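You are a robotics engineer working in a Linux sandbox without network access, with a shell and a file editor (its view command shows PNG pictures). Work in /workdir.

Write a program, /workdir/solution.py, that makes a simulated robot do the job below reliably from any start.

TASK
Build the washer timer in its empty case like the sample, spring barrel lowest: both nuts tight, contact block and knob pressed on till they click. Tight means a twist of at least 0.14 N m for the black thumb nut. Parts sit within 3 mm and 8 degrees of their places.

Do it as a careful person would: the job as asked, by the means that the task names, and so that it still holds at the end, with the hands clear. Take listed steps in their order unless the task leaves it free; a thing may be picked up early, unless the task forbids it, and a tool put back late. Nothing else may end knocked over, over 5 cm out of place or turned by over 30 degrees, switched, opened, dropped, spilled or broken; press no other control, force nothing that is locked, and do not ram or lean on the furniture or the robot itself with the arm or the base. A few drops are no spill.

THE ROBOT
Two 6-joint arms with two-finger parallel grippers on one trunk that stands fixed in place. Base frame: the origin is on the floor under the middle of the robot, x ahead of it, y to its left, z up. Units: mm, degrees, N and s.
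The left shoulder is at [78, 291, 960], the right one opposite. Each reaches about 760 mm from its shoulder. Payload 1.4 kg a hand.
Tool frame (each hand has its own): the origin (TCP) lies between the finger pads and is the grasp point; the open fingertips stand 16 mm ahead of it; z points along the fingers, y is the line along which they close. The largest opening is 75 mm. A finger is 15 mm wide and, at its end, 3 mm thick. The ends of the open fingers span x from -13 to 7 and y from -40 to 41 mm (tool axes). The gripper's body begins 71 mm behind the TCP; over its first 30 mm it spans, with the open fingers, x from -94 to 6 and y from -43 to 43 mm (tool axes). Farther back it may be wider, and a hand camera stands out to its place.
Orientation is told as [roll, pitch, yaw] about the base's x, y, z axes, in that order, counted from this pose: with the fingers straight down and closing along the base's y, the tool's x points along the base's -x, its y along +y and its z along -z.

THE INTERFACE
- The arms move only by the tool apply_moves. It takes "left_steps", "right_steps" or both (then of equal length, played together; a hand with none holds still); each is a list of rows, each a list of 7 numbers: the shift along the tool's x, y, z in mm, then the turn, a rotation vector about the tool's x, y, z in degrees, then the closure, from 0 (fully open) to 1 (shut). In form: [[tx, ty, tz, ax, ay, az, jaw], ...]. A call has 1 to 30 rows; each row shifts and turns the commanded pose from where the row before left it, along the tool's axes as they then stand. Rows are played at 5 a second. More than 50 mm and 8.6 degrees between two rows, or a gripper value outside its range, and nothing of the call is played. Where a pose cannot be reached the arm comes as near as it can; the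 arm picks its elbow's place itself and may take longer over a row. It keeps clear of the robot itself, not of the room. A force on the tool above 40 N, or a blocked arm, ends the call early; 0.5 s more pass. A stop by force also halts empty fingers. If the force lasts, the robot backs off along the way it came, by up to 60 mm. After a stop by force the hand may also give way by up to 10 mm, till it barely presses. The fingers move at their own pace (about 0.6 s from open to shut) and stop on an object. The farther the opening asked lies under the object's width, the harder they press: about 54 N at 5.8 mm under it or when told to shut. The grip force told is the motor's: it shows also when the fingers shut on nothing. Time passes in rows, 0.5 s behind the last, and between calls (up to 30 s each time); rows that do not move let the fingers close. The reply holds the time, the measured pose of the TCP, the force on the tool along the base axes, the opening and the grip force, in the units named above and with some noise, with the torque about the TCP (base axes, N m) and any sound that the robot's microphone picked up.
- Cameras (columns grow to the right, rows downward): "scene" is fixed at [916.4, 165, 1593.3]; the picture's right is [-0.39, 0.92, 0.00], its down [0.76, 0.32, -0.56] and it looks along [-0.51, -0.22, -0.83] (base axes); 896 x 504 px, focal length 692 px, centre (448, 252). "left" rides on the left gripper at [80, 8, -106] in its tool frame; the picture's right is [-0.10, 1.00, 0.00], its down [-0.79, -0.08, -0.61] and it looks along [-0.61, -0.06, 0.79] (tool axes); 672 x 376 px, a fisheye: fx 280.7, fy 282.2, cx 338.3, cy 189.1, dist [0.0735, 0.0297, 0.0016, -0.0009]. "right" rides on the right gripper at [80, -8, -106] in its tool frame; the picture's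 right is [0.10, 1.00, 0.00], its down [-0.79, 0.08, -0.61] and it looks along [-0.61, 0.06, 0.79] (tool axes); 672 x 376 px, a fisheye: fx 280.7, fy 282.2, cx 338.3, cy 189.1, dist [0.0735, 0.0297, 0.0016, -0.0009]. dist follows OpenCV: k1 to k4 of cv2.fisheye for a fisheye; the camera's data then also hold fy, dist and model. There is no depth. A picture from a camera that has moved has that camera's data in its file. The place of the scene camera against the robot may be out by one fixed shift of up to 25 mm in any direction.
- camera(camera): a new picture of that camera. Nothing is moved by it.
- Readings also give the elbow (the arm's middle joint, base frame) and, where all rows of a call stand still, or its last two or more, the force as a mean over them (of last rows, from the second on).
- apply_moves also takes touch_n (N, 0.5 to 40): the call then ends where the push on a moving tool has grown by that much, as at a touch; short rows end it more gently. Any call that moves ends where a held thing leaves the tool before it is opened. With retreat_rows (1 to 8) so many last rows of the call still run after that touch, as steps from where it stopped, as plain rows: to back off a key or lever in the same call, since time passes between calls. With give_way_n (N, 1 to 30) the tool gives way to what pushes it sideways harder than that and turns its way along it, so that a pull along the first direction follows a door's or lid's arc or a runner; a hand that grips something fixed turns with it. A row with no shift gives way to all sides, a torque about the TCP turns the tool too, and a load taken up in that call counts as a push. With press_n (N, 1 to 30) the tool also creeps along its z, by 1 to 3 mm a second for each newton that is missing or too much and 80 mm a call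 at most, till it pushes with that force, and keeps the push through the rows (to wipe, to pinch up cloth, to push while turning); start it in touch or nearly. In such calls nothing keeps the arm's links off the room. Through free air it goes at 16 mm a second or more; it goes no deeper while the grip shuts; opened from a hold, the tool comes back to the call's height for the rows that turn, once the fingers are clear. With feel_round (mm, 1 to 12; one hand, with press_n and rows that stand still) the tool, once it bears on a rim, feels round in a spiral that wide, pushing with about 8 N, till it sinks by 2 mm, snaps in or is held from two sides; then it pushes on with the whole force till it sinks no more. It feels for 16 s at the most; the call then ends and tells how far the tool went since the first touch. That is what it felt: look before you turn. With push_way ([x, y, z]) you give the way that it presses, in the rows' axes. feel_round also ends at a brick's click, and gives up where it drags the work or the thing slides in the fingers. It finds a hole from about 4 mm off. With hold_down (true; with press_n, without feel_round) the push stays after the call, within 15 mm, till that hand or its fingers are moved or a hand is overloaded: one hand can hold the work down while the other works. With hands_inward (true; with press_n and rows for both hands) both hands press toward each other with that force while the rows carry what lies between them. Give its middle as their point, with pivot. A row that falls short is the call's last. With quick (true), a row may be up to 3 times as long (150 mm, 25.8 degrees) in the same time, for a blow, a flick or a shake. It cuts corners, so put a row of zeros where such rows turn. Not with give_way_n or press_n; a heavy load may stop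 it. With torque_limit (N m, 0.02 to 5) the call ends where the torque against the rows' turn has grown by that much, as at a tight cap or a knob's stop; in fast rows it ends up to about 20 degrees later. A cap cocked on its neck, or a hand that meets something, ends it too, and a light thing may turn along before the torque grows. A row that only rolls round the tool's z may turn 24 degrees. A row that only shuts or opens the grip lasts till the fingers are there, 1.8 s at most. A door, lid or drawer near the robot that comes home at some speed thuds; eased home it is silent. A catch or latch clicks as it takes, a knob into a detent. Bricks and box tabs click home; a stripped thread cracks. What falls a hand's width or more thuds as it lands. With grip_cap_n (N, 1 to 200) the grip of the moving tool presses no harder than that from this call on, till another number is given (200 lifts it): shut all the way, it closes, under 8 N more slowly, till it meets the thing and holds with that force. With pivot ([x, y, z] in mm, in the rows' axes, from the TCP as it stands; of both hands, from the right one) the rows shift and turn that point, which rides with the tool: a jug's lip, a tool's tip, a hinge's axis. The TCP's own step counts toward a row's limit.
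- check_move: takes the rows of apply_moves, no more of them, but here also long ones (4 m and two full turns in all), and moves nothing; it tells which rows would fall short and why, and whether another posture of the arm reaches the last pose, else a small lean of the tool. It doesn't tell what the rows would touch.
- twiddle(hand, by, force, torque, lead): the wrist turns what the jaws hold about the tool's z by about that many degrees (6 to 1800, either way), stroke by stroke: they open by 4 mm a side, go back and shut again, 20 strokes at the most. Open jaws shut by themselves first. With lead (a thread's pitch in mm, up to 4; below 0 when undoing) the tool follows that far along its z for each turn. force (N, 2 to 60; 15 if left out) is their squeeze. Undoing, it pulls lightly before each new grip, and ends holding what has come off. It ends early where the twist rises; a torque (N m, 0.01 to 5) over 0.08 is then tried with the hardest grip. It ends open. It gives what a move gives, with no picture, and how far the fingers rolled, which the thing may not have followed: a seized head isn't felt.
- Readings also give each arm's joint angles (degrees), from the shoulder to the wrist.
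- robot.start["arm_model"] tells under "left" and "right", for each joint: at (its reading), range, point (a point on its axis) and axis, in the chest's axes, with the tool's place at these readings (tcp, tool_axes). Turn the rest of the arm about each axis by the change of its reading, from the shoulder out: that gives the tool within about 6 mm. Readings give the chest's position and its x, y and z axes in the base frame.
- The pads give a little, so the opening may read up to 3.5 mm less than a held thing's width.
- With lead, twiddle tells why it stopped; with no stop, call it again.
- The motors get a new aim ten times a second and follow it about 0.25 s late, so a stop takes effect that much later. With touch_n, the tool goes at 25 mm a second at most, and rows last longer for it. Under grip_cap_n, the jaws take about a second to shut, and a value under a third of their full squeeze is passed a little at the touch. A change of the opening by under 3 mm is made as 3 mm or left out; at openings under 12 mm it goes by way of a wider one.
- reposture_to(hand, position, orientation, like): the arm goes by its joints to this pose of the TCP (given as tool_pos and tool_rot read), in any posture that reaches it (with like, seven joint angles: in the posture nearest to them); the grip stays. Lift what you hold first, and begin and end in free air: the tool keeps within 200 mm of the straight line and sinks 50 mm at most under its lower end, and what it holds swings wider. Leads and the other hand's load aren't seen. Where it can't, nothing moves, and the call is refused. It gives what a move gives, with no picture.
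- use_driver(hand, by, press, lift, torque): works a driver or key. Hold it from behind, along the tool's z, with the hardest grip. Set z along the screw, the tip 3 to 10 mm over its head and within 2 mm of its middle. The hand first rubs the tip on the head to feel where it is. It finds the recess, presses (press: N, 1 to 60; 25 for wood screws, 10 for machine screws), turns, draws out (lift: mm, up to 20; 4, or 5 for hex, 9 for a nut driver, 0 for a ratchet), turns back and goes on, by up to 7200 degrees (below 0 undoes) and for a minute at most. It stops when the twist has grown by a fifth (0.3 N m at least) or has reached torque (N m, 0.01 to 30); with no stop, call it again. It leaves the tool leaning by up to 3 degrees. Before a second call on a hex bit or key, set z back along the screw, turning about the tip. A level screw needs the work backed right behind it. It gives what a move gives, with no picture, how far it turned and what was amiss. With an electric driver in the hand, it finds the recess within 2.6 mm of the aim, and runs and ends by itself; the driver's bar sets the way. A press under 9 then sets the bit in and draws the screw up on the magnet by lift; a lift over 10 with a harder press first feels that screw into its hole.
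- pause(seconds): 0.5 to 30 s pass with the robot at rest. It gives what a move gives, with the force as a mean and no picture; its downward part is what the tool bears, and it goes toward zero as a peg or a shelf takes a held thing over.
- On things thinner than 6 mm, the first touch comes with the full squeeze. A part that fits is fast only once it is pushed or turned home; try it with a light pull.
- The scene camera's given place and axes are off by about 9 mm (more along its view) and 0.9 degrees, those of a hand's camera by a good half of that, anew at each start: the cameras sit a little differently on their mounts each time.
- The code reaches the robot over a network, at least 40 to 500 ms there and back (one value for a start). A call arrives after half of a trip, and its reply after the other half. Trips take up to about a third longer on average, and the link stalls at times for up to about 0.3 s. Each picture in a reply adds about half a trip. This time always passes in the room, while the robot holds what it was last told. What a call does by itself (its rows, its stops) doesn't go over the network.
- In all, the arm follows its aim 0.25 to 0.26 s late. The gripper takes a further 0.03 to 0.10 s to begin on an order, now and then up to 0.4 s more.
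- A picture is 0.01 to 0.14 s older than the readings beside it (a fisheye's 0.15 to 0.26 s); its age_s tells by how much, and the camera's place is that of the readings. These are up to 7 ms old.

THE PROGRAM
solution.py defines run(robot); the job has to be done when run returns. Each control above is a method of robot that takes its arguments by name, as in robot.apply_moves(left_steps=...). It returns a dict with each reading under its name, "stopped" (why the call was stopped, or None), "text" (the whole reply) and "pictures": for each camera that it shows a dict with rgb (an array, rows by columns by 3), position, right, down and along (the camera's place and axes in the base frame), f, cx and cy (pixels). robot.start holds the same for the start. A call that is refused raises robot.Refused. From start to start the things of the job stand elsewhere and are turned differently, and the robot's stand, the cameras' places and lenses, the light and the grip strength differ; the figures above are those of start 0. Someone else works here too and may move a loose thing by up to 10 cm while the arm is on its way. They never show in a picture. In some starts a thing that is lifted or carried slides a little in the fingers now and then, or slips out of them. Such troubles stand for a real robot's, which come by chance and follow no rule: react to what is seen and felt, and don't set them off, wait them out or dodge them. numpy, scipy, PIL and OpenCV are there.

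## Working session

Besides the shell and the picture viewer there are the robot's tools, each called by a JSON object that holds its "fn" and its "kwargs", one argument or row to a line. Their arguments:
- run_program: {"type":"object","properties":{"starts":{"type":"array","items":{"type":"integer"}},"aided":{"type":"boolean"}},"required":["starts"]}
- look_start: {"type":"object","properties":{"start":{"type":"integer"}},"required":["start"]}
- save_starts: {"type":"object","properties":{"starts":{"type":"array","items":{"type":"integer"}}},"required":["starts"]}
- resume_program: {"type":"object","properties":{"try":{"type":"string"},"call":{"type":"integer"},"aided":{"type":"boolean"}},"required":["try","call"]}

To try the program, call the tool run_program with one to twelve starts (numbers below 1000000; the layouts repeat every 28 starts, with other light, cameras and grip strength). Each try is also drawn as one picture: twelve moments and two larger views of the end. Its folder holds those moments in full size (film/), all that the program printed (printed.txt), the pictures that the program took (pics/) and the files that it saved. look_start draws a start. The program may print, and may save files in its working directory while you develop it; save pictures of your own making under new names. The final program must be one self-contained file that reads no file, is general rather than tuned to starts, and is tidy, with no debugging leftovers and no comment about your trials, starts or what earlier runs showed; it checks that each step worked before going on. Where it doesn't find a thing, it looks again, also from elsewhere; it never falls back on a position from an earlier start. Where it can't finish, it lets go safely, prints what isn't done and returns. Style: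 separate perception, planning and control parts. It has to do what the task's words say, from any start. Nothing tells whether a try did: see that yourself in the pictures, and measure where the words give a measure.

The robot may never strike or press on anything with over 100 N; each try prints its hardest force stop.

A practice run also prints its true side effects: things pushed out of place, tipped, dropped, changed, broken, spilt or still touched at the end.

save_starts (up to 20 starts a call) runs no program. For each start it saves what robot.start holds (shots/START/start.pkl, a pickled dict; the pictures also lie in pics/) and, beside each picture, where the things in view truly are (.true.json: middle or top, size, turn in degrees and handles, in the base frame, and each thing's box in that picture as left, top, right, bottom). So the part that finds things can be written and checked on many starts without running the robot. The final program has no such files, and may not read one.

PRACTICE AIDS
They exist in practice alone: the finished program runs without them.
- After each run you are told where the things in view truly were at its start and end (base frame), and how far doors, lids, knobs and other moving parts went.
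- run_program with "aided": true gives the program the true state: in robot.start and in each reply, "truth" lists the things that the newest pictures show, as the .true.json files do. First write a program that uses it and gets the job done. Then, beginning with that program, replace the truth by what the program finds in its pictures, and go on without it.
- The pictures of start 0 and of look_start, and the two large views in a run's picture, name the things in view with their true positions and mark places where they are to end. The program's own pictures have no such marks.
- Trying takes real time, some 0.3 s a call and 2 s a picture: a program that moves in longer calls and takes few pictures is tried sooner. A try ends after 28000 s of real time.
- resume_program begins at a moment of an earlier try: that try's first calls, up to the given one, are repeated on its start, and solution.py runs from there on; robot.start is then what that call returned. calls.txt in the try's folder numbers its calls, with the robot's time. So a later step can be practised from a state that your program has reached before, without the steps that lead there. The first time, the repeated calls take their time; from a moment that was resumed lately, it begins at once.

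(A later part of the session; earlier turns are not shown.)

```bash
cd /workdir; cat src/50_arm.py src/30_kinematics.py
```

```text
# ======================================================================================
# Control: one arm with its gripper and camera
# ======================================================================================

class Trouble(Exception):
    """A step did not go as planned."""


def read_pose(reply, side):
    axes = Rotation.from_euler("xyz", reply[f"{side}_tool_rot"], degrees=True).as_matrix()
    return frame(axes @ FINGERS_DOWN, reply[f"{side}_tool_pos"])


class Arm:
    """Moves an arm through the friction of its joints.

    A joint trails its aim by a lag that depends on the way it runs. The aims are set that much ahead,
    and the lags are learnt from where the joints come to rest.
    """
    LAG = np.array([0.7, 1.4, 0.95, 0.9, 0.9, 0.85])
    FLEX = np.array([0.08, 0.07, 0.04, 0.15, 0.08, 0.13])     # reading ahead of the link, per degree of lag
    PLAY = np.array([0.17, 0, 0, 0, 0.08, 0])                 # the same, by backlash
    STIFFNESS = np.array([1400.0, 1400, 1400, 175, 175, 175])  # N mm per degree of lag

    def __init__(self, robot, side):
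        start = robot.start
        self.robot, self.side = robot, side
        self.chain = Chain(start["arm_model"][side], np.round(start["chest position"], -1))
        self.model = None
        self.told_mount = inverse(read_pose(start, side)) @ Picture(start["pictures"][side]).told
        self.mount = self.told_mount
        self.lag = np.array([-self.LAG, self.LAG])
        self.closure = 0.0
        self.aim = None
        self.clicked = False    # the last sound of a push fit was that of going home
        self._read(start)

    # -- readings

    def _set_joints(self, read):
        lag = np.zeros(6) if self.aim is None else self.aim - read
        self.read_joints = read
        self.joints = read - self.FLEX * lag - self.PLAY * np.tanh(lag / 0.12)

    def _read(self, reply):
        self._set_joints(self.chain.solve(read_pose(reply, self.side)))
        self.reply, self.opening = reply, reply[f"{self.side}_width"]
        for sound in re.findall(r"\b(snap|click|pop)", reply["text"].partition("heard:")[2].partition("\n")[0]):
            self.clicked = sound != "pop"

    @property
    def tool(self):
        return self.model.tool(self.joints)

    def miss(self, goal, point=FINGERTIP):
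        """From a point of the tool to where it would be at the goal."""
        return moved(goal, point) - moved(self.tool, point)

    # -- commands

    def _ask(self, control, **arguments):
        try:
            return getattr(self.robot, control)(**arguments)
        except self.robot.Refused as refusal:
            raise Trouble(f"the {self.side} arm refuses: {refusal}") from refusal

    def _rows(self, aims):
        poses = self.chain.pose(np.vstack([self.aim, aims]))
        return step_of(inverse(poses[:-1]) @ poses[1:])

    def _cut(self, aims, longest):
        """The aims with more put in between wherever a row would be too long."""
        for _ in range(4):
            rows = self._rows(aims)
            cuts = 1 + (np.maximum(length(rows[:, :3]) / 48, length(rows[:, 3:]) / 8.3) / longest).astype(int)
            aims = np.vstack([np.linspace(a, b, n + 1)[1:] for a, b, n in zip([self.aim, *aims], aims, cuts)])
        return aims

    def send(self, steps, aim, **options):
        """Plays steps of the commanded pose, which end at the aim (None if that is not known)."""
        rows = [[*map(float, step), self.closure] for step in steps]
        reply = self._ask("apply_moves", **{f"{self.side}_steps": rows}, **options)
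        self.aim = None if reply["stopped"] or "out of reach" in reply["text"] else aim
        self._read(reply)
        return self.aim is not None

    def play(self, aims, **options):
        """Commands a list of joint aims; tells whether all were played."""
        aims = self._cut(np.array(aims), 3 if options.get("quick") else 1)
        batches = (aims[k:k + 30] for k in range(0, len(aims), 30))
        return all(self.send(self._rows(batch), batch[-1], **options) for batch in batches)

    def take_command(self):
        """Sets the aim to where the arm stands, if it is not known."""
        if self.aim is None:
            aim = self.joints + self.lag.mean(0)
            pose = self.chain.pose(aim)
            angles = Rotation.from_matrix(pose[:3, :3] @ FINGERS_DOWN).as_euler("xyz", degrees=True)
            reply = self._ask("reposture_to", hand=self.side, position=pose[:3, 3].tolist(),
                              orientation=angles.tolist(), like=np.insert(aim, 2, 0).tolist())
            self.aim = aim
            self._read(reply)

    def aims_for(self, path):
        """The aims that run the joints along a path, and the way in which each joint runs last."""
        self.take_command()
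        aims, before, way = [], self.joints, np.zeros(6)
        lag = np.clip(self.aim - self.joints, *self.lag)
        for joints in path:
            running = np.abs(joints - before) > 0.03
            way = np.where(running, np.sign(joints - before), way)
            lag = np.where(running, np.where(way > 0, self.lag[1], self.lag[0]), lag)
            if not aims and np.abs(before + lag - self.aim).max() > 0.3:
                aims.append(before + lag)
            aims.append(joints + lag)
            before = np.where(running, joints, before)
        return np.array(aims), way

    def follow(self, path, free=True, **options):
        """Runs the joints along a path; free says that nothing should be in the way."""
        path = np.clip(path, *(self.chain.limits + (2.5, -2.5)).T)
        for _ in range(3):
            start, (aims, way) = self.joints, self.aims_for(path)
            done = self.play([*aims, aims[-1]], **options)
            short = path[-1] - self.joints
            if not free:
                return done
            if done and np.abs(short).max() < 2.5:
                lesson = np.clip(short, -0.6, 0.6) * (way * (path[-1] - start) > 0.6)
                self.lag += lesson * np.where([way < 0, way > 0], 0.4, 0.1)
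                return True
            note("  short", short)  #DBG
            self.aim = None
            if self.reply["stopped"]:
                break
            path = path[length(path - self.joints).argmin():]
        raise Trouble(f"the {self.side} arm did not get where it was sent")

    def line(self, goal, pace):
        """Joints along the straight way to a tool pose, slowing down towards its end."""
        step = step_of(inverse(self.tool) @ goal)
        count = int(np.ceil(max(length(step[:3]), 4 * length(step[3:])) / pace)) + 1
        share = 1 - np.linspace(1, 0, count + 1)[1:] ** 1.4
        return self.model.joints_for(between(self.tool, goal, share))

    def glide(self, goal, pace=12.0, **options):
        return self.follow(self.line(goal, pace), **options)

    def lift(self, height, **options):
        """Goes straight up with the three joints that cannot sway the hand sideways."""
        path = self.line(raised(self.tool, height), pace=15)
        self.follow(np.where(PITCHING, path, self.joints), **options)

    def swing(self, joints, rise=None):
        """Goes to a posture through free air; rise tells for tool poses how much higher they have to be."""
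        count = int(np.ceil(np.abs(joints - self.joints).max() / 5.5)) + 2
        share = (1 - np.cos(np.linspace(0, np.pi, count + 1)[1:, None])) / 2
        path = self.joints + share * (joints - self.joints)
        if rise is not None:
            apart = np.abs(np.arange(count) - np.arange(count)[:, None])
            for _ in range(2):
                tools = self.model.tool(path)
                lever = length((tools[:, :3, 3] - self.model.shoulder_at)[:, :2])
                path[:, SHOULDER] -= np.degrees((rise(tools) - 15 * np.maximum(apart - 1, 0)).max(1) / lever)
        self.follow(np.vstack([path, joints]))

    def rates(self, point):
        """How a point of the tool moves per degree of each joint, one row a joint."""
        poses = self.model.tool(self.joints + np.vstack([np.zeros(6), 0.01 * np.eye(6)]))
        places = moved(poses, [point])[:, 0]
        return (places[1:] - places[0]) / 0.01

    def downward(self):
        """The steps of the joints that lower the tool by a millimetre."""
        here, lower = self.model.joints_for(raised(self.tool, np.array([[0], [-1]])))
        return (lower - here) * PITCHING

    def deepen(self, depth):
        """Goes on downwards from the last aim."""
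        self.take_command()
        self.play(self.aim + np.outer([depth / 2, depth, depth], self.downward()))

    def settle(self, point, height):
        """Goes on downwards where a point of the tool has stopped short of a height."""
        for _ in range(2):
            over = moved(self.tool, point)[2] - height
            if over > 1.2:
                note(f"  deepen {over:.1f}")  #DBG
                self.deepen(min(over + 0.5, 6))

    def dip(self, point, target, depth, may_roll=False):
        """Brings a point of the tool to a target close by and then straight down.

        The base joint is too coarse for this, so the wrist makes the sideways step.
        """
        rates, miss = self.rates(point), target - moved(self.tool, point)
        axes = self.chain.walk(self.joints)[1] @ self.model.stand[:3, :3].T
        across = axes[SHOULDER]
        used = [1, 2, 3]
        if may_roll and abs(rates[5] @ across) > max(0.35, abs(miss @ across) / 5):
            used.append(5)
        elif abs(miss @ across) > 0.5:
            used.append(4)
        over, down = np.zeros(6), self.downward()
        over[used] = (*miss, 0) @ np.linalg.pinv(np.c_[rates, axes @ across][used])
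        path = [over * (share, share, share, share, 1, 1) for share in (0.3, 0.7)]
        path += [over + down * step for step in np.linspace(0, depth, 2 + int(depth / 2.5))]
        self.follow(self.joints + path, free=False)

    def load(self, point, force):
        """The lags with which the joints press a point of the tool with a force."""
        return np.degrees(self.rates(point) @ force) / self.STIFFNESS * (1 + self.FLEX)

    def choose_opening(self, opening):
        """Sets the opening that the fingers take during the next move."""
        self.closure = float(np.clip(1 - opening / FULL_OPENING, 0, 1))

    def set_opening(self, opening, **options):
        self.choose_opening(opening)
        self.send(np.zeros((1, 6)), self.aim, **options)

    # -- the camera

    def snap(self):
        """A picture of the hand's camera."""
        picture = Picture(self.robot.camera(camera=self.side)["pictures"][self.side])
        self._set_joints(self.chain.solve(picture.told @ inverse(self.told_mount)))
        picture.joints, picture.opening = self.joints, self.opening
        return picture

    def pose_picture(self, picture):
        picture.pose = self.model.tool(picture.joints) @ self.mount
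        picture.hidden[:] = 0
        picture.hide_hand(self.mount, picture.opening)

    def camera_doubt(self, joints):
        to_camera = adjoint(inverse(self.mount))
        return to_camera @ self.model.doubt_at(joints) @ to_camera.T

    def learn(self, picture, fit, jolt=0.0):
        to_camera = adjoint(inverse(self.mount))
        information = to_camera.T @ fit.information @ to_camera
        self.model.learn(picture.joints, fit.pose @ inverse(self.mount), information, jolt)
        picture.pose = self.model.tool(picture.joints) @ self.mount



# ======================================================================================
# Planning: the arms' kinematics
# ======================================================================================

REAL_JOINTS = [0, 1, 3, 4, 5, 6]    # of the seven that the readings list
SHOULDER, ELBOW = 1, 2
PITCHING = np.array([False, True, True, True, False, False])     # the joints with level, parallel axes


class Chain:
    """An arm as its readings describe it, in the robot's base frame."""

    def __init__(self, model, chest):
        self.at = np.array(model["at"])[REAL_JOINTS]
        self.limits = np.array(model["range"])[REAL_JOINTS]
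        self.points = np.array(model["point"])[REAL_JOINTS] + chest
        self.axes = unit(np.array(model["axis"])[REAL_JOINTS])
        tool = Rotation.from_matrix(np.array(model["tool_axes"]).T).as_matrix()
        self.tool = frame(tool, np.array(model["tcp"]) + chest)

        wrist = self.points[4] + self.axes[4] * (self.axes[4] @ (self.points[5] - self.points[4]))
        self.wrist, self.roll_axis = moved(inverse(self.tool), wrist), self.axes[5] @ tool
        plane = np.cross(self.axes[1], UP) + 1j * UP
        shoulder, upper, lower, link = np.diff([*self.points[:4], wrist], axis=0) @ plane
        self.links = shoulder, abs(upper), abs(lower), link / (self.axes[4] @ plane)
        self.zeros = self._angles(self.tool) - self.at

    def walk(self, joints):
        """The tool's pose, and the axis and a point of each joint."""
        turns = turn((joints - self.at)[..., None] * self.axes)
        links = frame(turns, self.points - (turns @ self.points[..., None])[..., 0])
        pose, axes, points = np.broadcast_to(np.eye(4), joints.shape[:-1] + (4, 4)), [], []
        for k in range(6):
            axes.append(pose[..., :3, :3] @ self.axes[k])
            points.append(pose[..., :3, :3] @ self.points[k] + pose[..., :3, 3])
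            pose = pose @ links[..., k, :, :]
        return pose @ self.tool, np.stack(axes, -2), np.stack(points, -2)

    def pose(self, joints):
        return self.walk(joints)[0]

    def _angles(self, poses):
        """Each joint's angle, counted from a zero of the arm's geometry."""
        roll_axis = poses[..., :3, :3] @ self.roll_axis
        wrist = poses[..., :3, :3] @ self.wrist + poses[..., :3, 3] - self.points[0]
        outward = unit(wrist * (1, 1, 0))
        pitch_axis = np.cross(UP, outward)
        swing_axis = unit(np.cross(pitch_axis, roll_axis))

        def in_plane(vector):
            return np.sum(vector * outward, -1) + 1j * vector[..., 2]

        def about(axis, first, second):
            return np.arctan2(np.sum(axis * np.cross(first, second), -1), np.sum(first * second, -1))

        shoulder, upper, lower, link = self.links
        span = in_plane(wrist) - link * in_plane(swing_axis) - shoulder
        bend = np.arccos(np.clip((np.abs(span) ** 2 - upper ** 2 - lower ** 2) / (2 * upper * lower), -1, 0.995))
        rise = np.angle(span) - np.angle(upper + lower * np.exp(-1j * bend))
        return np.degrees(np.stack([
            np.arctan2(outward[..., 1], outward[..., 0]) * np.sign(self.axes[0, 2]), -rise, bend,
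            rise - bend - np.angle(in_plane(swing_axis)), about(swing_axis, pitch_axis, roll_axis),
            about(roll_axis, swing_axis, poses[..., :3, 0])], -1))

    def solve(self, poses):
        """The elbow-up joints for the poses; the arm is stretched towards those out of its reach."""
        middle = self.limits.mean(1)
        return middle + wrapped(self._angles(poses) - self.zeros - middle)


class ArmModel:
    """Where the fingers truly are for given joint readings; learnt from the hand's pictures.

    The state holds a step of the arm's stand, an offset for each joint, the sag of four joints under
    the hand's weight, a step of the tool, and a last step that is forgotten as the arm moves on.
    """
    STAND, OFFSET, SAG, TOOL, LOCAL = slice(0, 6), slice(6, 12), slice(12, 16), slice(16, 22), slice(22, 28)
    LOCAL_DOUBT = spread(0.9, 0.25)

    def __init__(self, chain, stand):
        self.chain = chain
        self.shoulder = frame(origin=chain.points[1])
        self.stand, self.shoulder_at = stand, moved(stand, chain.points[0])
        self.state = np.zeros(28)
        self.doubt = np.diag(np.r_[[20] * 3, [1.5] * 3, 1, 1, 1.5, 3, 3, 3, [1.5] * 4, [1.5] * 3, [0.6] * 3,
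                                   np.zeros(6)] ** 2)
        self.doubt[self.LOCAL, self.LOCAL] = self.LOCAL_DOUBT
        self.seen_at = None

    def _memory(self, joints):
        if self.seen_at is None:
            return np.zeros(joints.shape[:-1])
        return np.exp(-0.5 * (length(joints - self.seen_at) / 25) ** 2 - 0.03)

    def base(self, state=None):
        """The pose of the robot's base in the case frame."""
        step = nudge((self.state if state is None else state)[..., self.STAND])
        return self.stand @ self.shoulder @ step @ inverse(self.shoulder)

    def _errors(self, joints, state=None):
        """The true stand, what is to be added to the joint readings, and the step of the tool."""
        if state is None:
            state = np.tile(self.state, joints.shape[:-1] + (1,))
            state[..., self.LOCAL] *= self._memory(joints)[..., None]
        read, axes, points = self.chain.walk(joints)
        weight_at = moved(read, [(-44, 0, -120)])
        offset = state[..., self.OFFSET].copy()
        offset[..., 1:5] += state[..., self.SAG] * np.cross(axes, weight_at - points)[..., 1:5, 2] / 300
        return self.base(state), offset, nudge(state[..., self.TOOL] + state[..., self.LOCAL])

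    def tool(self, joints, state=None):
        """The tool's pose in the case frame."""
        stand, offset, step = self._errors(joints, state)
        return stand @ self.chain.pose(joints + offset) @ step

    def joints_for(self, poses, rounds=3):
        """The joint readings at which the tool is at the poses."""
        joints = self.chain.at
        for _ in range(rounds):
            stand, offset, step = self._errors(joints)
            joints = self.chain.solve(inverse(stand) @ poses @ inverse(step)) - offset
        return joints

    def _slopes(self, joints, state):
        poses = self.tool(joints, state + np.vstack([np.zeros(28), 1e-3 * np.eye(28)]))
        return poses[0], step_of(inverse(poses[0]) @ poses[1:]).T * 1e3

    def _carried_to(self, joints):
        keep = np.ones(28)
        keep[self.LOCAL] = memory = self._memory(joints)
        doubt = self.doubt * np.outer(keep, keep)
        doubt[self.LOCAL, self.LOCAL] += (1 - memory ** 2) * self.LOCAL_DOUBT
        return self.state * keep, doubt

    def doubt_at(self, joints):
        """The covariance of the tool's pose as a step in its own frame."""
        state, doubt = self._carried_to(joints)
        slopes = self._slopes(joints, state)[1]
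        return slopes @ doubt @ slopes.T

    def learn(self, joints, tool, information, jolt=0.0):
        """Takes in a measured tool pose; the higher the jolt, the more of the error is taken as passing."""
        noise = np.linalg.inv(information + 1e-6 * np.eye(6)) + spread(0.1, 0.04)
        before, doubt = self._carried_to(joints)
        doubt[self.LOCAL, self.LOCAL] += jolt * self.LOCAL_DOUBT
        state = before
        for _ in range(4):
            pose, slopes = self._slopes(joints, state)
            gain = doubt @ slopes.T @ np.linalg.inv(slopes @ doubt @ slopes.T + noise)
            state = before + gain @ (step_of(inverse(pose) @ tool) + slopes @ (state - before))
        doubt = doubt - gain @ slopes @ doubt
        self.state, self.doubt, self.seen_at = state, (doubt + doubt.T) / 2, joints.copy()
```

```bash
cd /workdir; cat src/25_finding.py
```

```text
# ======================================================================================
# Perception: finding the case and the loose parts
# ======================================================================================

BENCH_HEIGHT = 738.0


def hue(image):
    """Red over green and green over blue, as logarithms."""
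    return -np.diff(np.log(image + 0.03), axis=-1)


def tint(image, middle, width):
    """How near each pixel comes to a hue."""
    return np.exp(-0.5 * np.sum(((hue(image) - middle) / width) ** 2, -1), dtype=np.float32) * (image.max(-1) > 0.12)


def woodiness(image):
    return tint(image, (0.3, 0.38), (0.13, 0.17))


def ground_grid(low, high, pitch, height=0.0):
    x, y = (np.arange(a, b, pitch) for a, b in zip(low, high))
    return np.stack(np.meshgrid(x, y, [height], indexing="ij"), -1)[:, :, 0]


def find_case(picture):
    """The robot's base in the case frame, roughly, from the wooden bases on the green mat."""
    picture.pose = picture.told
    grid = ground_grid((-100, -900), (1100, 900), 4, BENCH_HEIGHT + 10)
    pixels = picture.pixels(grid)
    looks = np.dstack([woodiness(picture.image), tint(picture.image, (-0.14, 0.2), (0.1, 0.15))])
    looks = sample(cv2.GaussianBlur(looks, (0, 0), 1), pixels) * picture.shows(pixels)[..., None]
    window = ground_grid((-320, -320), (321, 321), 4, 100)
    _, stuff, _ = cast([(CASE, HERE), (BENCH, HERE)], 1e5 * UP, unit(window - 1e5 * UP).reshape(-1, 3))
    stuff = stuff.reshape(window.shape[:2])
    templates = [cv2.GaussianBlur(np.select([stuff == STUFFS.index(s) for s in ("wood", "mat", "tray")], weights,
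                                            0).astype(np.float32), (0, 0), 1)
                 for weights in ((5, -0.3, -1), (0, 0.3, -0.5))]
    found = []
    for yaw in np.arange(0.0, 360, 3):
        spin = cv2.getRotationMatrix2D((80, 80), yaw, 1)
        score = sum(cv2.filter2D(looks[..., k], -1, cv2.warpAffine(template, spin, template.shape))
                    for k, template in enumerate(templates))
        found.append((score.max(), yaw, *grid.reshape(-1, 3)[score.argmax()]))
    _, yaw, x, y, _ = max(found)
    return inverse(upright((x, y, BENCH_HEIGHT), yaw))


def search_camera(picture, doubt, others=()):
    """Fits the pose of a picture within a wide doubt, beginning with the outlines of the wooden bases."""
    guess = picture.pose
    outline = outline_of(picture, (CASE, BENCH), HERE, width=0.5)
    wooden = outline.stuff == STUFFS.index("wood")
    k = np.flatnonzero(wooden[:, 0] != wooden[:, 1])[::4]
    if len(k) < 10:
        return Fit(guess)
    inward = outline.normals[k] * np.where(wooden[k, 1:], 1, -1)
    wood, root = woodiness(picture.image), np.linalg.cholesky(doubt)
    random = np.random.default_rng(0)

    def ranked(middle, share, blur, count):
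        soft = cv2.GaussianBlur(wood, (0, 0), blur)
        steps = np.vstack([middle, middle + share * random.normal(size=(count, 6)) @ root.T])
        pixels = picture.project(moved(inverse(guess @ nudge(steps)), outline.points[k]))
        rise = sample(soft, pixels + 2 * inward) - sample(soft, pixels - (2 + blur) * inward)
        return steps[np.argsort(-(rise * picture.shows(pixels)).sum(1))]

    fits = []
    for step in ranked(np.zeros(6), 1.3, 4, 8000)[:4]:
        for share, blur in ((0.4, 3), (0.2, 2), (0.1, 1.5)):
            step = ranked(step, share, blur, 1000)[0]
        picture.pose = guess @ nudge(step)
        fits.append(fit_camera(picture, doubt / 4, others, (6, 4, 3, 2, 1.5)))
    picture.pose = guess
    return max(fits, key=lambda fit: fit.support)


# The ranges of red over green, of green over blue and of the brightness of lit faces.
SHADES = {
    "grey": [(-0.05, 0.11), (-0.05, 0.21), (0.25, 1)], "white": [(-0.03, 0.14), (0, 0.28), (0.48, 1)],
    "yellow": [(0, 0.28), (0.45, 1.5), (0.5, 1)], "blue": [(-0.6, -0.07), (-0.55, -0.17), (0.35, 1)],
    "brass": [(0, 0.37), (0.1, 1.3), (0.35, 1)], "red": [(0.45, 1.2), (0, 0.3), (0.43, 1)],
    "brown": [(0.22, 0.55), (0.12, 0.47), (0.25, 0.8)], "black": [(-0.03, 0.14), (-0.02, 0.25), (0.1, 0.52)],
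    "cream": [(-0.02, 0.12), (0, 0.27), (0.53, 1)], "clear": [(-0.1, 0.15), (-0.1, 0.24), (0.3, 1)],
    "bore": [(-1, 1), (-1, 1), (0, 1)],
}


def shade_match(image, stuff):
    """How well the colour of each pixel goes with a stuff."""
    low, high = np.array(SHADES[stuff]).T
    shade = np.concatenate([hue(image), image.max(-1, keepdims=True)], -1)
    off = (shade - np.clip(shade, low, high)) / (0.04, 0.06, 0.07)
    return np.exp(-0.5 * np.sum(off ** 2, -1), dtype=np.float32)


def edge_field(image):
    """The direction of the edge at each pixel as a doubled angle, with a length near one at clear edges."""
    along_x, along_y = np.gradient(cv2.GaussianBlur(np.log(image + 0.15), (0, 0), 1), axis=(0, 1))
    doubled = np.sum((along_x + 1j * along_y) ** 2, -1)
    doubled /= np.abs(doubled) + 0.04 ** 2
    return np.dstack([doubled.real, doubled.imag]).astype(np.float32)


def face_template(solid, stance):
    """The height of a solid's largest level face, and from above: its edge field and the stuffs on it."""
    half = int(solid.radius) + 4
    window = ground_grid((-half, -half), (half + 0.5, half + 0.5), 1.0)
    eye = moved(stance, solid.middle) * (1, 1, 0) + 1e5 * UP
    reach, stuff, _ = cast([(solid, stance)], eye, unit(window - 1e5 * UP).reshape(-1, 3))
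    heights, stuff = (1e5 - reach).reshape(window.shape[:2]), stuff.reshape(window.shape[:2])
    height = np.median(heights[stuff > 0])
    stuff = np.where(heights > height + 1, solid.stuff[0], stuff)
    field = edge_field(np.where(stuff[..., None] > 0, PALETTE[stuff], 2.0))
    return height, field / np.sum(field ** 2), stuff


def bore_match(picture, solid, pose):
    """A factor that is the lower the less dark the holes of a solid look."""
    bores = solid.cylinders[solid.stuff[len(solid.boxes):] == STUFFS.index("bore")]
    if not len(bores):
        return 0.9
    x, y, radius, _, top = bores.T[..., None]
    cos, sin = ALL_ROUND[:, :2, 0].T

    def brightness(off):
        points = np.stack([x + off * cos, y + off * sin, top + 0 * cos], -1)
        return sample(picture.image, picture.pixels(moved(pose, points))).mean(-1)

    darkest = brightness(radius * (np.arange(len(cos)) % 5) / 4).min(1)
    face = np.median(brightness(radius + 2.3), 1)
    return 0.5 + 0.5 * np.clip(3 * (1 - darkest / np.maximum(face, 0.01)), 0, 1).mean()


def outline_match(picture, part, pose, others):
    """The share of a part's outline that a picture shows at about a pose."""
    doubt = along_own_axes(pose, spread((2, 2, 1), (0.5, 0.5, 0.01 if part.round else 3)))
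    return fit_part(picture, part, pose, doubt, others, (3, 2, 1.5)).support


def sight_part(picture, part, stances, area, others, count=8):
    """The likeliest (score, pose) of a part within an area; it rests in one of the stances among the others."""
    height = face_template(part.solid, stances[0])[0]
    margin = int(part.solid.radius) + 4
    grid = ground_grid(area[0] - margin, area[1] + margin, 1.0, height)
    sight = grid[::2, ::2] - picture.pose[:3, 3]
    free = cast(others, picture.pose[:3, 3], unit(sight).reshape(-1, 3))[0].reshape(sight.shape[:2]) > length(sight) - 1
    pixels = picture.pixels(grid)
    shown = picture.shows(pixels, 2) & free.repeat(2, 0).repeat(2, 1)[:len(grid), :grid.shape[1]]
    image = np.clip(sample(picture.image, pixels), 0, 1)
    field = edge_field(image) * shown[..., None]
    matches = {stuff: shade_match(image, STUFFS[stuff]) * shown for stuff in set(part.solid.stuff)}
    best, stance_at = np.zeros(shown.shape), np.zeros(shown.shape, int)
    for k, stance in enumerate(stances):
        _, edges, stuffs = face_template(part.solid, stance)
        outline = sum(cv2.filter2D(field[..., c], -1, edges[..., c]) for c in range(2))
        colour = sum(cv2.filter2D(match, -1, (stuffs == stuff) / np.sum(stuffs > 0))
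                     for stuff, match in matches.items())
        score = np.maximum(outline, 0) * colour
        stance_at[score > best], best = k, np.maximum(best, score)
    best[:margin] = best[-margin:] = best[:, :margin] = best[:, -margin:] = 0
    peaks = best * (best == cv2.dilate(best, np.ones((11, 11))))
    found = []
    for at in zip(*np.unravel_index(np.argsort(-peaks, None)[:count], peaks.shape)):
        stance = stances[stance_at[at]]
        pose = shifted(stance, (grid[at] - moved(stance, part.solid.middle)) * (1, 1, 0))
        score = peaks[at] * bore_match(picture, part.solid, pose)
        found.append((score * outline_match(picture, part, pose, others) if score > 0.08 else 0, pose))
    return sorted(found, key=lambda sighting: -sighting[0])


def share_seen(picture, part, pose, others):
    """How much of a part at a pose a picture would show."""
    points = moved(pose, part.corners)
    sight = points - picture.pose[:3, 3]
    free = cast(others, picture.pose[:3, 3], unit(sight))[0] > length(sight) - 8
    return np.mean(free & picture.shows(picture.pixels(points)))


def clarity(picture, part, pose, others):
    """The weight of a picture as a witness for a part at a pose."""
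    sight = picture.pose[:3, 3] - pose[:3, 3]
    return share_seen(picture, part, pose, others) ** 3 * (unit(sight)[2] * picture.focal[0] / length(sight)) ** 2


def sight_part_in_all(pictures, part, stances, area, others):
    """(score, pose) of a part's likeliest places, each rated by all pictures that show that place."""
    sightings = [sight_part(picture, part, stances, area, others) for picture in pictures]
    rated = []
    for own, found in enumerate(sightings):
        for score, pose in found:
            middle = moved(pose, part.solid.middle)
            votes = np.array([max(vote * (length(moved(other, part.solid.middle) - middle) < 9) for vote, other in seen)
                              for seen in sightings])
            if score > 0 and score == votes[own]:
                weights = np.array([clarity(picture, part, pose, others) for picture in pictures])
                if (votes * weights).argmax() == own:
                    rated.append((votes @ weights / (weights.sum() + 0.05), pose))
    return rated


WORKPLACE = np.array([(-200.0, -300.0), (130.0, 470.0)])
IN_CASE = np.array([(-40.0, -60.0), (40.0, 60.0)])
LEAST_SCORE, SURE_SCORE = 0.15, 0.35


def around(point, reach):
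    return np.array([point[:2] - reach, point[:2] + reach])


def turned(pose, yaws):
    """The pose, turned about the vertical through its origin."""
    return frame(about_z(yaws) @ pose[:3, :3], pose[:3, 3])


def hiding_places(part, anywhere):
    """The stances and areas in which a loose part is looked for."""
    if part.kind == "plate":
        on_trestle = turned(upright(PLATE_AT), np.r_[-6:7:3, 174:187:3]), around(np.array(PLATE_AT), 30)
        return [on_trestle] + [(turned(raised(HERE, z), np.r_[0:360:3]), WORKPLACE) for z in (0, 10) if anywhere]
    stances = [HERE[None]] if part.round else [ALL_ROUND @ LYING, ALL_ROUND][:1 + anywhere]
    return [(s, WORKPLACE) for s in stances] + [(raised(s, FLOOR), IN_CASE) for s in stances if anywhere]


class World:
    """What is known about the parts."""

    def __init__(self):
        self.parts = timer_parts()
        self.base = None        # the robot's
        self.false_leads = []

    def loose_bodies(self, without=None):
        """Everything but the housings and the mat."""
        parts = [(p.solid, p.pose) for p in self.parts if p is not without and p.pose is not None]
        return [*FURNITURE, (TRUNK, self.base), *parts]

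    def bodies(self, without=None):
        return HOUSINGS + self.loose_bodies(without)

    def bodies_before(self, part):
        """All but the part, as it will be when the parts before it are built in."""
        turn_of = self.parts.index(part)
        waiting = [(p.solid, p.pose) for p in self.parts[turn_of + 1:] if p.pose is not None]
        return HOUSINGS + FURNITURE + [(p.solid, p.seat) for p in self.parts[:turn_of]] + waiting

    def missing(self):
        return [part for part in self.parts if part.pose is None]

    @staticmethod
    def settled(part, pose):
        """The pose in which a part that is left at about this pose comes to rest."""
        stance = LYING if part.kind == "block" and lean_of(pose) > 45 else HERE
        pose = pose @ inverse(stance)
        ground = ground_at(pose[:3, 3]) if pose[2, 3] < 7 else pose[2, 3]
        return upright((*pose[:2, 3], ground), yaw_of(pose)) @ stance

    def survey(self, pictures, wanted):
        """Looks for all loose parts afresh, and for the wanted one also in odd places.

        Parts that the pictures do not show keep their places.
        """
        before = {part: part.pose for part in self.parts if not part.mounted}
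        for part in before:
            part.pose = None
        self._assign(pictures, list(before), anywhere=False)
        for part in self.missing():
            part.pose = before[part]
        if wanted.pose is None:
            self._assign(pictures, [wanted], anywhere=True)

    def _assign(self, pictures, parts, anywhere):
        """Gives the parts the best sightings that no other part has a better claim to."""
        sightings = [(score, pose, part) for part in parts for stances, area in hiding_places(part, anywhere)
                     for score, pose in sight_part_in_all(pictures, part, stances, area, self.bodies())]
        for score, pose, part in sorted(sightings, key=lambda sighting: -sighting[0]):
            middle = moved(pose, part.solid.middle)
            claimed = any(length(moved(other.pose, other.solid.middle) - middle) < 19
                          for other in self.parts if other.pose is not None)
            refuted = score < SURE_SCORE and any(name == part.name and length(place - middle) < 12
                                                 for name, place in self.false_leads)
            unlikely = part.kind == "plate" and length(pose[:2, 3] - PLATE_AT[:2]) > 45
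            if score > LEAST_SCORE * (1 + unlikely / 2) and part.pose is None and not claimed and not refuted:
                part.pose = self.settled(part, pose)
                part.score = score  #DBG
```

```bash
cd /workdir; cat src/35_planning.py
```

```text
# ======================================================================================
# Planning: room for the hand, grips and routes
# ======================================================================================

class Relief:
    """The heights of the things on the table, each widened by several margins."""
    MARGINS = (1.5, 3, 5, 8, 22)
    CRAMP = np.array([np.inf, 5, 2, 0.7, 0, 0])     # the cost of keeping only so many of the margins
    CORNER, SIZE = np.array([-400, -500]), np.array([700, 1200])
    CLUTTER = Solid([(130, 300, -500, 700, 0, 35, "unknown")])

    def __init__(self, bodies, part=None):
        """The pin or shaft that goes through the part is left out."""
        height = np.full(self.SIZE[::-1], -20, np.float32)
        hulls = [moved(pose, hull) for solid, pose in (*bodies, (self.CLUTTER, HERE)) if solid is not TRUNK
                 for hull in solid.hulls()]
        for hull in sorted(hulls, key=lambda points: points[:, 2].max()):
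            if hull[:, 2].max() > 0.5:
                cv2.fillConvexPoly(height, cv2.convexHull(self._cells(hull)), float(hull[:, 2].max()))
        if part is not None and part.round:
            cv2.circle(height, self._cells(part.seat[:3, 3]).tolist(), int(part.widths[0] / 2 - 1), -20, -1)
        discs = (cv2.getStructuringElement(cv2.MORPH_ELLIPSE, (2 * int(m) + 1,) * 2) for m in self.MARGINS)
        self.layers = np.stack([cv2.dilate(height, disc) for disc in discs], -1)
        self.layers[..., -1] = np.maximum(self.layers[..., -1], 12)

    def _cells(self, points):
        return np.clip(np.round(points[..., :2]) - self.CORNER, 0, self.SIZE - 1).astype(np.int32)

    def depths(self, points):
        """How deep a set of points lies in the things, for each margin."""
        cells = self._cells(points)
        return (self.layers[cells[..., 1], cells[..., 0]] - points[..., 2:].astype(np.float32)).max(-2)

    def cramp(self, points):
        return self.CRAMP[(self.depths(points) < -1).sum(-1)]

    def rise(self, points):
        """How far a set of points has to be raised to move sideways freely."""
        return np.maximum(self.depths(points)[..., -1] + 8, 0)


TRUNK_ROOM = 10.0


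def trunk_gap(points):
    """How near a set of points in the base frame comes to the trunk."""
    return length(points - np.clip(points, *TRUNK.boxes[0].T)).min(-1)


def overhang(points):
    """How far a set of points in the base frame has to go forward before it can rise past the trunk."""
    front, side, top = TRUNK.boxes[0, :, 1] + TRUNK_ROOM
    under = (np.abs(points[..., 1]) < side) & (points[..., 2] < top)
    return np.maximum((front + TRUNK_ROOM - points[..., 0]) * under, 0).max(-1)


def way_out(model, points):
    """The shift that takes a set of points from under the trunk."""
    return overhang(moved(inverse(model.base()), points))[..., None] * model.base()[:3, 0]


def trunk_costs(model, tools, hand):
    """What the trunk adds to the cost of bringing the hand down to each tool pose."""
    tools = inverse(model.base()) @ tools
    costs, near = np.zeros(len(tools)), np.flatnonzero(tools[:, 0, 3] < 400)
    points = moved(tools[near], hand[near])
    out = overhang(points)[:, None, None]
    gap = np.min([trunk_gap(points + out * (share, 0, 0) + height * UP)
                  for share, height in ((0, 0), (0, 20), (0.5, 35))], 0)
    hidden = trunk_gap(moved(raised(tools[near], 15), np.linspace(CAMERA_AT, FINGERTIP, 12)))
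    costs[near] = np.where(gap < TRUNK_ROOM, np.inf, (np.maximum(25 - gap, 0) / 10) ** 2)
    costs[near] += out[:, 0, 0] / 30 + np.maximum(12 - hidden, 0) / 6
    return costs


def strain(model, tools):
    """The cost of the arm's posture at tool poses; inf where it cannot or should not go."""
    joints = model.joints_for(tools, rounds=2)
    elbow = joints[..., ELBOW] + min(model.state[model.OFFSET][ELBOW], 0)
    spare = np.minimum(joints - model.chain.limits[:, 0], model.chain.limits[:, 1] - joints).min(-1)
    outriggers = moved(inverse(model.base()) @ tools, [CAMERA_AT, (-44, 0, -166), (-94, 0, -90)])
    off_arms = (outriggers[..., 0] > 150).all(-1)
    cost = (np.maximum(48 - elbow, 0) / 10) ** 2 + (np.maximum(15 - spare, 0) / 8) ** 2
    cost += ((joints[..., 4] - 90) / 50) ** 2
    return np.where((elbow > 28) & (elbow < 150) & (spare > 5) & off_arms, cost, np.inf)


def above_ground(tools, hand):
    """The tool poses, raised where the hand would reach into the mat or the table."""
    lowest = np.sum(tools[..., None, 2, :3] * hand, -1).min(-1) + tools[..., 2, 3]
    return shifted(tools, np.maximum(ground_at(tools[..., :3, 3]) + 0.2 - lowest, 0)[..., None] * UP)


def pose_costs(model, tools, openings, relief):
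    """What it costs to bring the hand down to each tool pose; inf where that cannot be done."""
    flat, openings = tools.reshape(-1, 4, 4), np.broadcast_to(openings, tools.shape[:-2]).ravel()
    costs = np.full(len(flat), np.inf)
    steep = np.flatnonzero((flat[:, 2, 2] < -0.55) & (np.abs(flat[:, 2, 1]) < 0.4))
    for k in np.array_split(steep, len(steep) // 600 + 1):
        cost = strain(model, flat[k])
        k, cost = k[np.isfinite(cost)], cost[np.isfinite(cost)]
        if len(k):
            hand = hand_points(openings[k])
            low = above_ground(flat[k], hand)
            points = moved(low, hand)
            high = shifted(low, np.maximum(relief.rise(points), 30)[:, None] * UP + way_out(model, points))
            tilt = np.degrees(np.arcsin(-low[:, 2, 0]))
            cost = np.maximum(cost, strain(model, high)) + relief.cramp(points) + ((tilt - 10) / 28) ** 2
            cost += (np.maximum(18 - points[:, SHUT_HAND[:, 3] == 0, 2].min(1), 0) / 10) ** 2
            cost += trunk_costs(model, low, hand)
            costs[k] = np.where(low[:, 2, 3] - flat[k, 2, 3] < 4, cost, np.inf)
    return costs.reshape(tools.shape[:-2])


@dataclass
class Transfer:
    """One arm takes a part with one grip and puts it somewhere."""
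    side: str
    grip: np.ndarray        # the tool in the part's frame
    width: float            # of the part, between the fingers
    room: float             # how much wider the fingers open around it
    start: np.ndarray       # the part's poses
    end: np.ndarray
    final: bool             # the end is the part's seat
    cost: float             # of the whole route


TRANSFER_COST = 3.0
FINGER_ROOM, LEAST_ROOM = 12.0, 4.5
WEDGING = -2.0      # a finger that goes into a narrow gap shoves the part aside


def turns_of(part, step):
    return upright(np.zeros(3), np.arange(0.0, 360, step if part.round else 360))


def grip_costs(part, places, models, relief, room=FINGER_ROOM, step=10):
    """The costs of holding a part, by place, arm, turn and grip."""
    tools = places[:, None, None] @ turns_of(part, step)[:, None] @ part.grips
    return np.stack([pose_costs(model, tools, part.widths + room, relief) for model in models.values()], 1)


def is_hemmed_in(part, models, relief):
    return grip_costs(part, part.pose[None], models, relief).min() > 7


def resting_places(part, relief):
    """Poses in which a part can be put down on the mat between two transfers."""
    grid = ground_grid((-140, -130), (50, 270), 10).reshape(-1, 3)
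    spots = []
    for spot in grid[relief.depths(grid[:, None] + 36 * ALL_ROUND[:, :3, 0] * np.tile([1, 0.5], 18)[:, None])[:, 3] < 0]:
        if all(length(spot - other) > 45 for other in spots):
            spots.append(spot)
    spots = upright(np.reshape(spots, (-1, 3)))
    if part.round:
        return spots
    stances = [LYING, LEANING] if part.kind == "block" else [HERE]
    places = (spots[:, None, None] @ ALL_ROUND[::2, None] @ np.array(stances)).reshape(-1, 4, 4)
    outline = moved(places, part.solid.points[::4])
    return places[(relief.depths(outline)[:, 3] < 0) & (ground_at(outline) == 0).all(-1)]


def plan_transfer(part, models, relief, shunned=(), room=FINGER_ROOM, aside=False):
    """The first transfer of the cheapest route of a part to its seat; None if there is no route.

    models holds the ArmModel of each side; shunned lists earlier transfers that went wrong; aside asks
    for a route by way of a resting place.
    """
    step = 10 if room == FINGER_ROOM else 5
    sides, turns, places = list(models), turns_of(part, step), np.array([part.pose, part.seat])
    costs = grip_costs(part, places[:1], models, relief, room, step)
    if not np.isfinite(costs.min()):
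        return None
    costs = np.concatenate([costs, grip_costs(part, places[1:], models, relief, max(room, LEAST_ROOM), step)])
    if not part.round:
        square = np.abs(part.grips[:, :2, 1]).max(1) > 0.99
        awkward = (length(part.grips[:, :2, 3]) / 30) ** 2 + (part.kind == "block") * (part.grips[:, 2, 0] / 0.55) ** 4
        costs[1] += np.where(square, awkward, np.inf)
    for transfer in shunned:
        for place, failed in enumerate((transfer.start, transfer.end)):
            off = step_of(inverse(failed @ transfer.grip) @ places[place] @ turns[:, None] @ part.grips)
            costs[place, sides.index(transfer.side)] += 2 * np.exp(-(length(off) / 25) ** 2)
    if aside or costs.min(2).sum(0).min() > TRANSFER_COST + 2:
        rests = resting_places(part, relief)
        rests = rests[length(step_of(inverse(part.pose) @ rests)) > 15]
        places = np.concatenate([places, rests])
        costs = np.concatenate([costs, grip_costs(part, rests, models, relief, step=step)])

    best = costs.min(2)
    to_go = np.where(np.arange(len(places)) == 1, 0, np.inf)
    for _ in range(3):
        onward = (best + to_go[:, None, None]).min(0)
        to_go = np.minimum(to_go, (best + onward).min((1, 2)) + TRANSFER_COST)
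    totals = best[0] + best + to_go[:, None, None] + TRANSFER_COST
    totals[:1 + aside] = np.inf
    if not np.isfinite(totals.min()):
        return None
    place, side, grip = np.unravel_index(totals.argmin(), totals.shape)
    start, end = (places[k] @ turns[costs[k, side, :, grip].argmin()] for k in (0, place))
    return Transfer(sides[side], part.grips[grip], part.widths[grip], max(room, LEAST_ROOM), start, end, place == 1,
                    totals.min())


@dataclass
class Pull:
    """One arm hooks a part from behind with its fingers a little open and draws it over the mat."""
    side: str
    opening: float
    hook: np.ndarray        # the tool behind the part
    way: np.ndarray         # the shift of the part
    cost: float             # with the transfer that follows


HOOK_GAP = 6.0


def hooks(part, bearing):
    """Tool poses in which the backs of the fingers can draw a part along a bearing, and how awkward each is."""
    grid = np.meshgrid(np.arange(15.0, 51, 5), np.arange(-20.0, 21, 10), np.arange(-16.0, 17, 8))
    tilt, skew, roll = (values.ravel() for values in grid)
    corners = moved(part.pose, part.corners)
    tip = np.array([*corners.mean(0)[:2], 0.7 * corners[:, 2].min() + 0.3 * corners[:, 2].max()])
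    facing = about_z(bearing + 180 + skew)
    forward = facing[:, :, 0]
    beyond = ((forward + np.outer(np.tan(np.radians(tilt)), UP)) @ (corners - tip).T).max(1)
    axes = facing @ turn(np.outer(roll, (1, 0, 0))) @ tool_axes(tilt, 0.0)
    return frame(axes, tip + beyond[:, None] * forward - axes @ FINGERTIP), (skew / 20) ** 2 + (roll / 12) ** 2


def plan_pull(part, models, relief, later):
    """The cheapest pull that brings a part to where a hand can take it among the later things, or None."""
    middle = moved(part.pose, part.solid.middle)
    core = middle + 0.7 * (moved(part.pose, part.solid.points) - middle)
    opening = 0.7 * length(part.corners[:, :2]).max()
    stations, pulls = np.arange(-HOOK_GAP, 190, 9), []
    for bearing in np.arange(0.0, 360, 5):
        ways = stations[:, None] * about_z(bearing)[:, 0]
        ways = ways[:1 + np.cumprod(relief.depths(core + ways[1:, None])[:, 0] < 0).sum()]
        off_mat = np.cumsum((ground_at(core + ways[:, None]) < ground_at(middle)).any(-1)) > 0     # it may flip there
        tools, awkward = hooks(part, bearing)
        tools = shifted(tools, ways[:, None])
        for side, model in models.items():
            usable = np.isfinite(pose_costs(model, tools[0], opening, relief))
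            if len(ways) > 4 and usable.any():
                costs = np.maximum.accumulate(pose_costs(model, tools[:, usable], opening, relief)) + awkward[usable]
                costs += (stations[:len(ways)] / 80 + 10 * off_mat + 2.5 * TRANSFER_COST)[:, None]
                pulls += [Pull(side, opening, tools[0, usable][costs[k].argmin()], ways[k], costs[k].min())
                          for k in range(4, len(ways), 3)]
    pulls = sorted((pull for pull in pulls if np.isfinite(pull.cost)), key=lambda pull: pull.cost)[:40]
    for pull in pulls:
        pull.cost += grip_costs(part, shifted(part.pose, pull.way)[None], models, later).min()
    return min((pull for pull in pulls if np.isfinite(pull.cost)), key=lambda pull: pull.cost, default=None)


def plan_move(part, models, relief, failed, later=None):
    """The next Transfer or Pull for a part, or None; given the relief of later things, it is only moved clear."""
    shunned, aside = [move for move in failed if isinstance(move, Transfer)], later is not None
    transfer = plan_transfer(part, models, relief, shunned, FINGER_ROOM, aside)
    if transfer is not None and len(failed) < 4 and not is_hemmed_in(part, models, relief):
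        return transfer
    for room in (LEAST_ROOM, WEDGING):
        transfer = transfer or plan_transfer(part, models, relief, shunned, room, aside)
    pull = plan_pull(part, models, relief, later or relief) if part.pose[2, 3] < 7 else None
    moves = sorted(filter(None, (transfer, pull)), key=lambda move: move.cost)
    return moves[len(failed) // 2 % len(moves)] if moves else None


@dataclass
class Strokes:
    """How an arm turns a nut: with one grip, from the first heading down to the last."""
    side: str
    seat: np.ndarray
    grip: np.ndarray
    first: float
    last: float

    def tools(self, headings):
        return turned(self.seat, headings) @ self.grip

    def arc(self, start, end):
        return self.tools(np.linspace(start, end, int(abs(end - start) / 14) + 2))

    def heading_of(self, tool):
        middle = (self.first + self.last) / 2
        return middle + wrapped(yaw_of(level_axes(tool)) - middle)


def plan_strokes(nut, models, relief):
    """The longest strokes that an arm can make on a nut on its stud; None if there are none."""
    headings = np.arange(-360.0, 360, 5)
    grips = pinches(4)
    tools = turned(nut.seat, headings)[:, None] @ grips
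    best, strokes = 0, None
    for side, model in models.items():
        costs = pose_costs(model, tools, nut.widths[0] + FINGER_ROOM, relief)
        for grip, cost in zip(grips, costs.T):
            for steps in range(6, 37, 2):
                worst = np.lib.stride_tricks.sliding_window_view(cost, steps + 1).max(1)
                worth = steps / (worst.min() + 4)
                if worth > best:
                    last = headings[worst.argmin()]
                    best, strokes = worth, Strokes(side, nut.seat, grip, last + 5 * steps, last)
    return strokes


def plan_view(model, mount, bodies, target, distance, elevation, swing=0.0):
    """A tool pose whose camera looks at a target as nearly as the arm allows from a distance and an elevation;
    swing turns the line of sight away from that from the shoulder."""
    bearing = np.degrees(np.arctan2(*(target - model.shoulder_at)[1::-1])) + swing
    changes = np.stack(np.meshgrid(np.arange(-40, 301, 20), np.arange(-30, 31, 5), np.arange(-60, 61, 10)), -1)
    farther, steeper, aside = changes.reshape(-1, 3).T
    sight = mount[:3, :3] @ turn((13, 0, 0)) @ UP      # passes over the fingertips
    axes = tool_axes(np.degrees(np.arcsin(sight[2])) - elevation - steeper, bearing + aside)
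    eyes = target - (distance + farther)[:, None] * (axes @ sight)
    tools = frame(axes, eyes - axes @ mount[:3, 3])
    to_base, relief, hand = inverse(model.base()), Relief(bodies), hand_points(FULL_OPENING)
    costs = strain(model, tools) + (farther / 50) ** 2 + (steeper / 10) ** 2 + (aside / 20) ** 2
    costs += (np.maximum(TRUNK.boxes[0, 0, 1] + 40 - moved(to_base, eyes)[:, 0], 0) / 12) ** 2
    usable = (k for k in np.argsort(costs)[:np.isfinite(costs).sum()]
              if not relief.rise(moved(raised(tools[k], -25), hand)) and trunk_gap(moved(to_base @ tools[k], hand)) > 25)
    for k in usable:
        if cast(bodies, eyes[k], unit(target - eyes[k])[None])[0][0] > length(target - eyes[k]) - 35:
            return tools[k]
    return None
```

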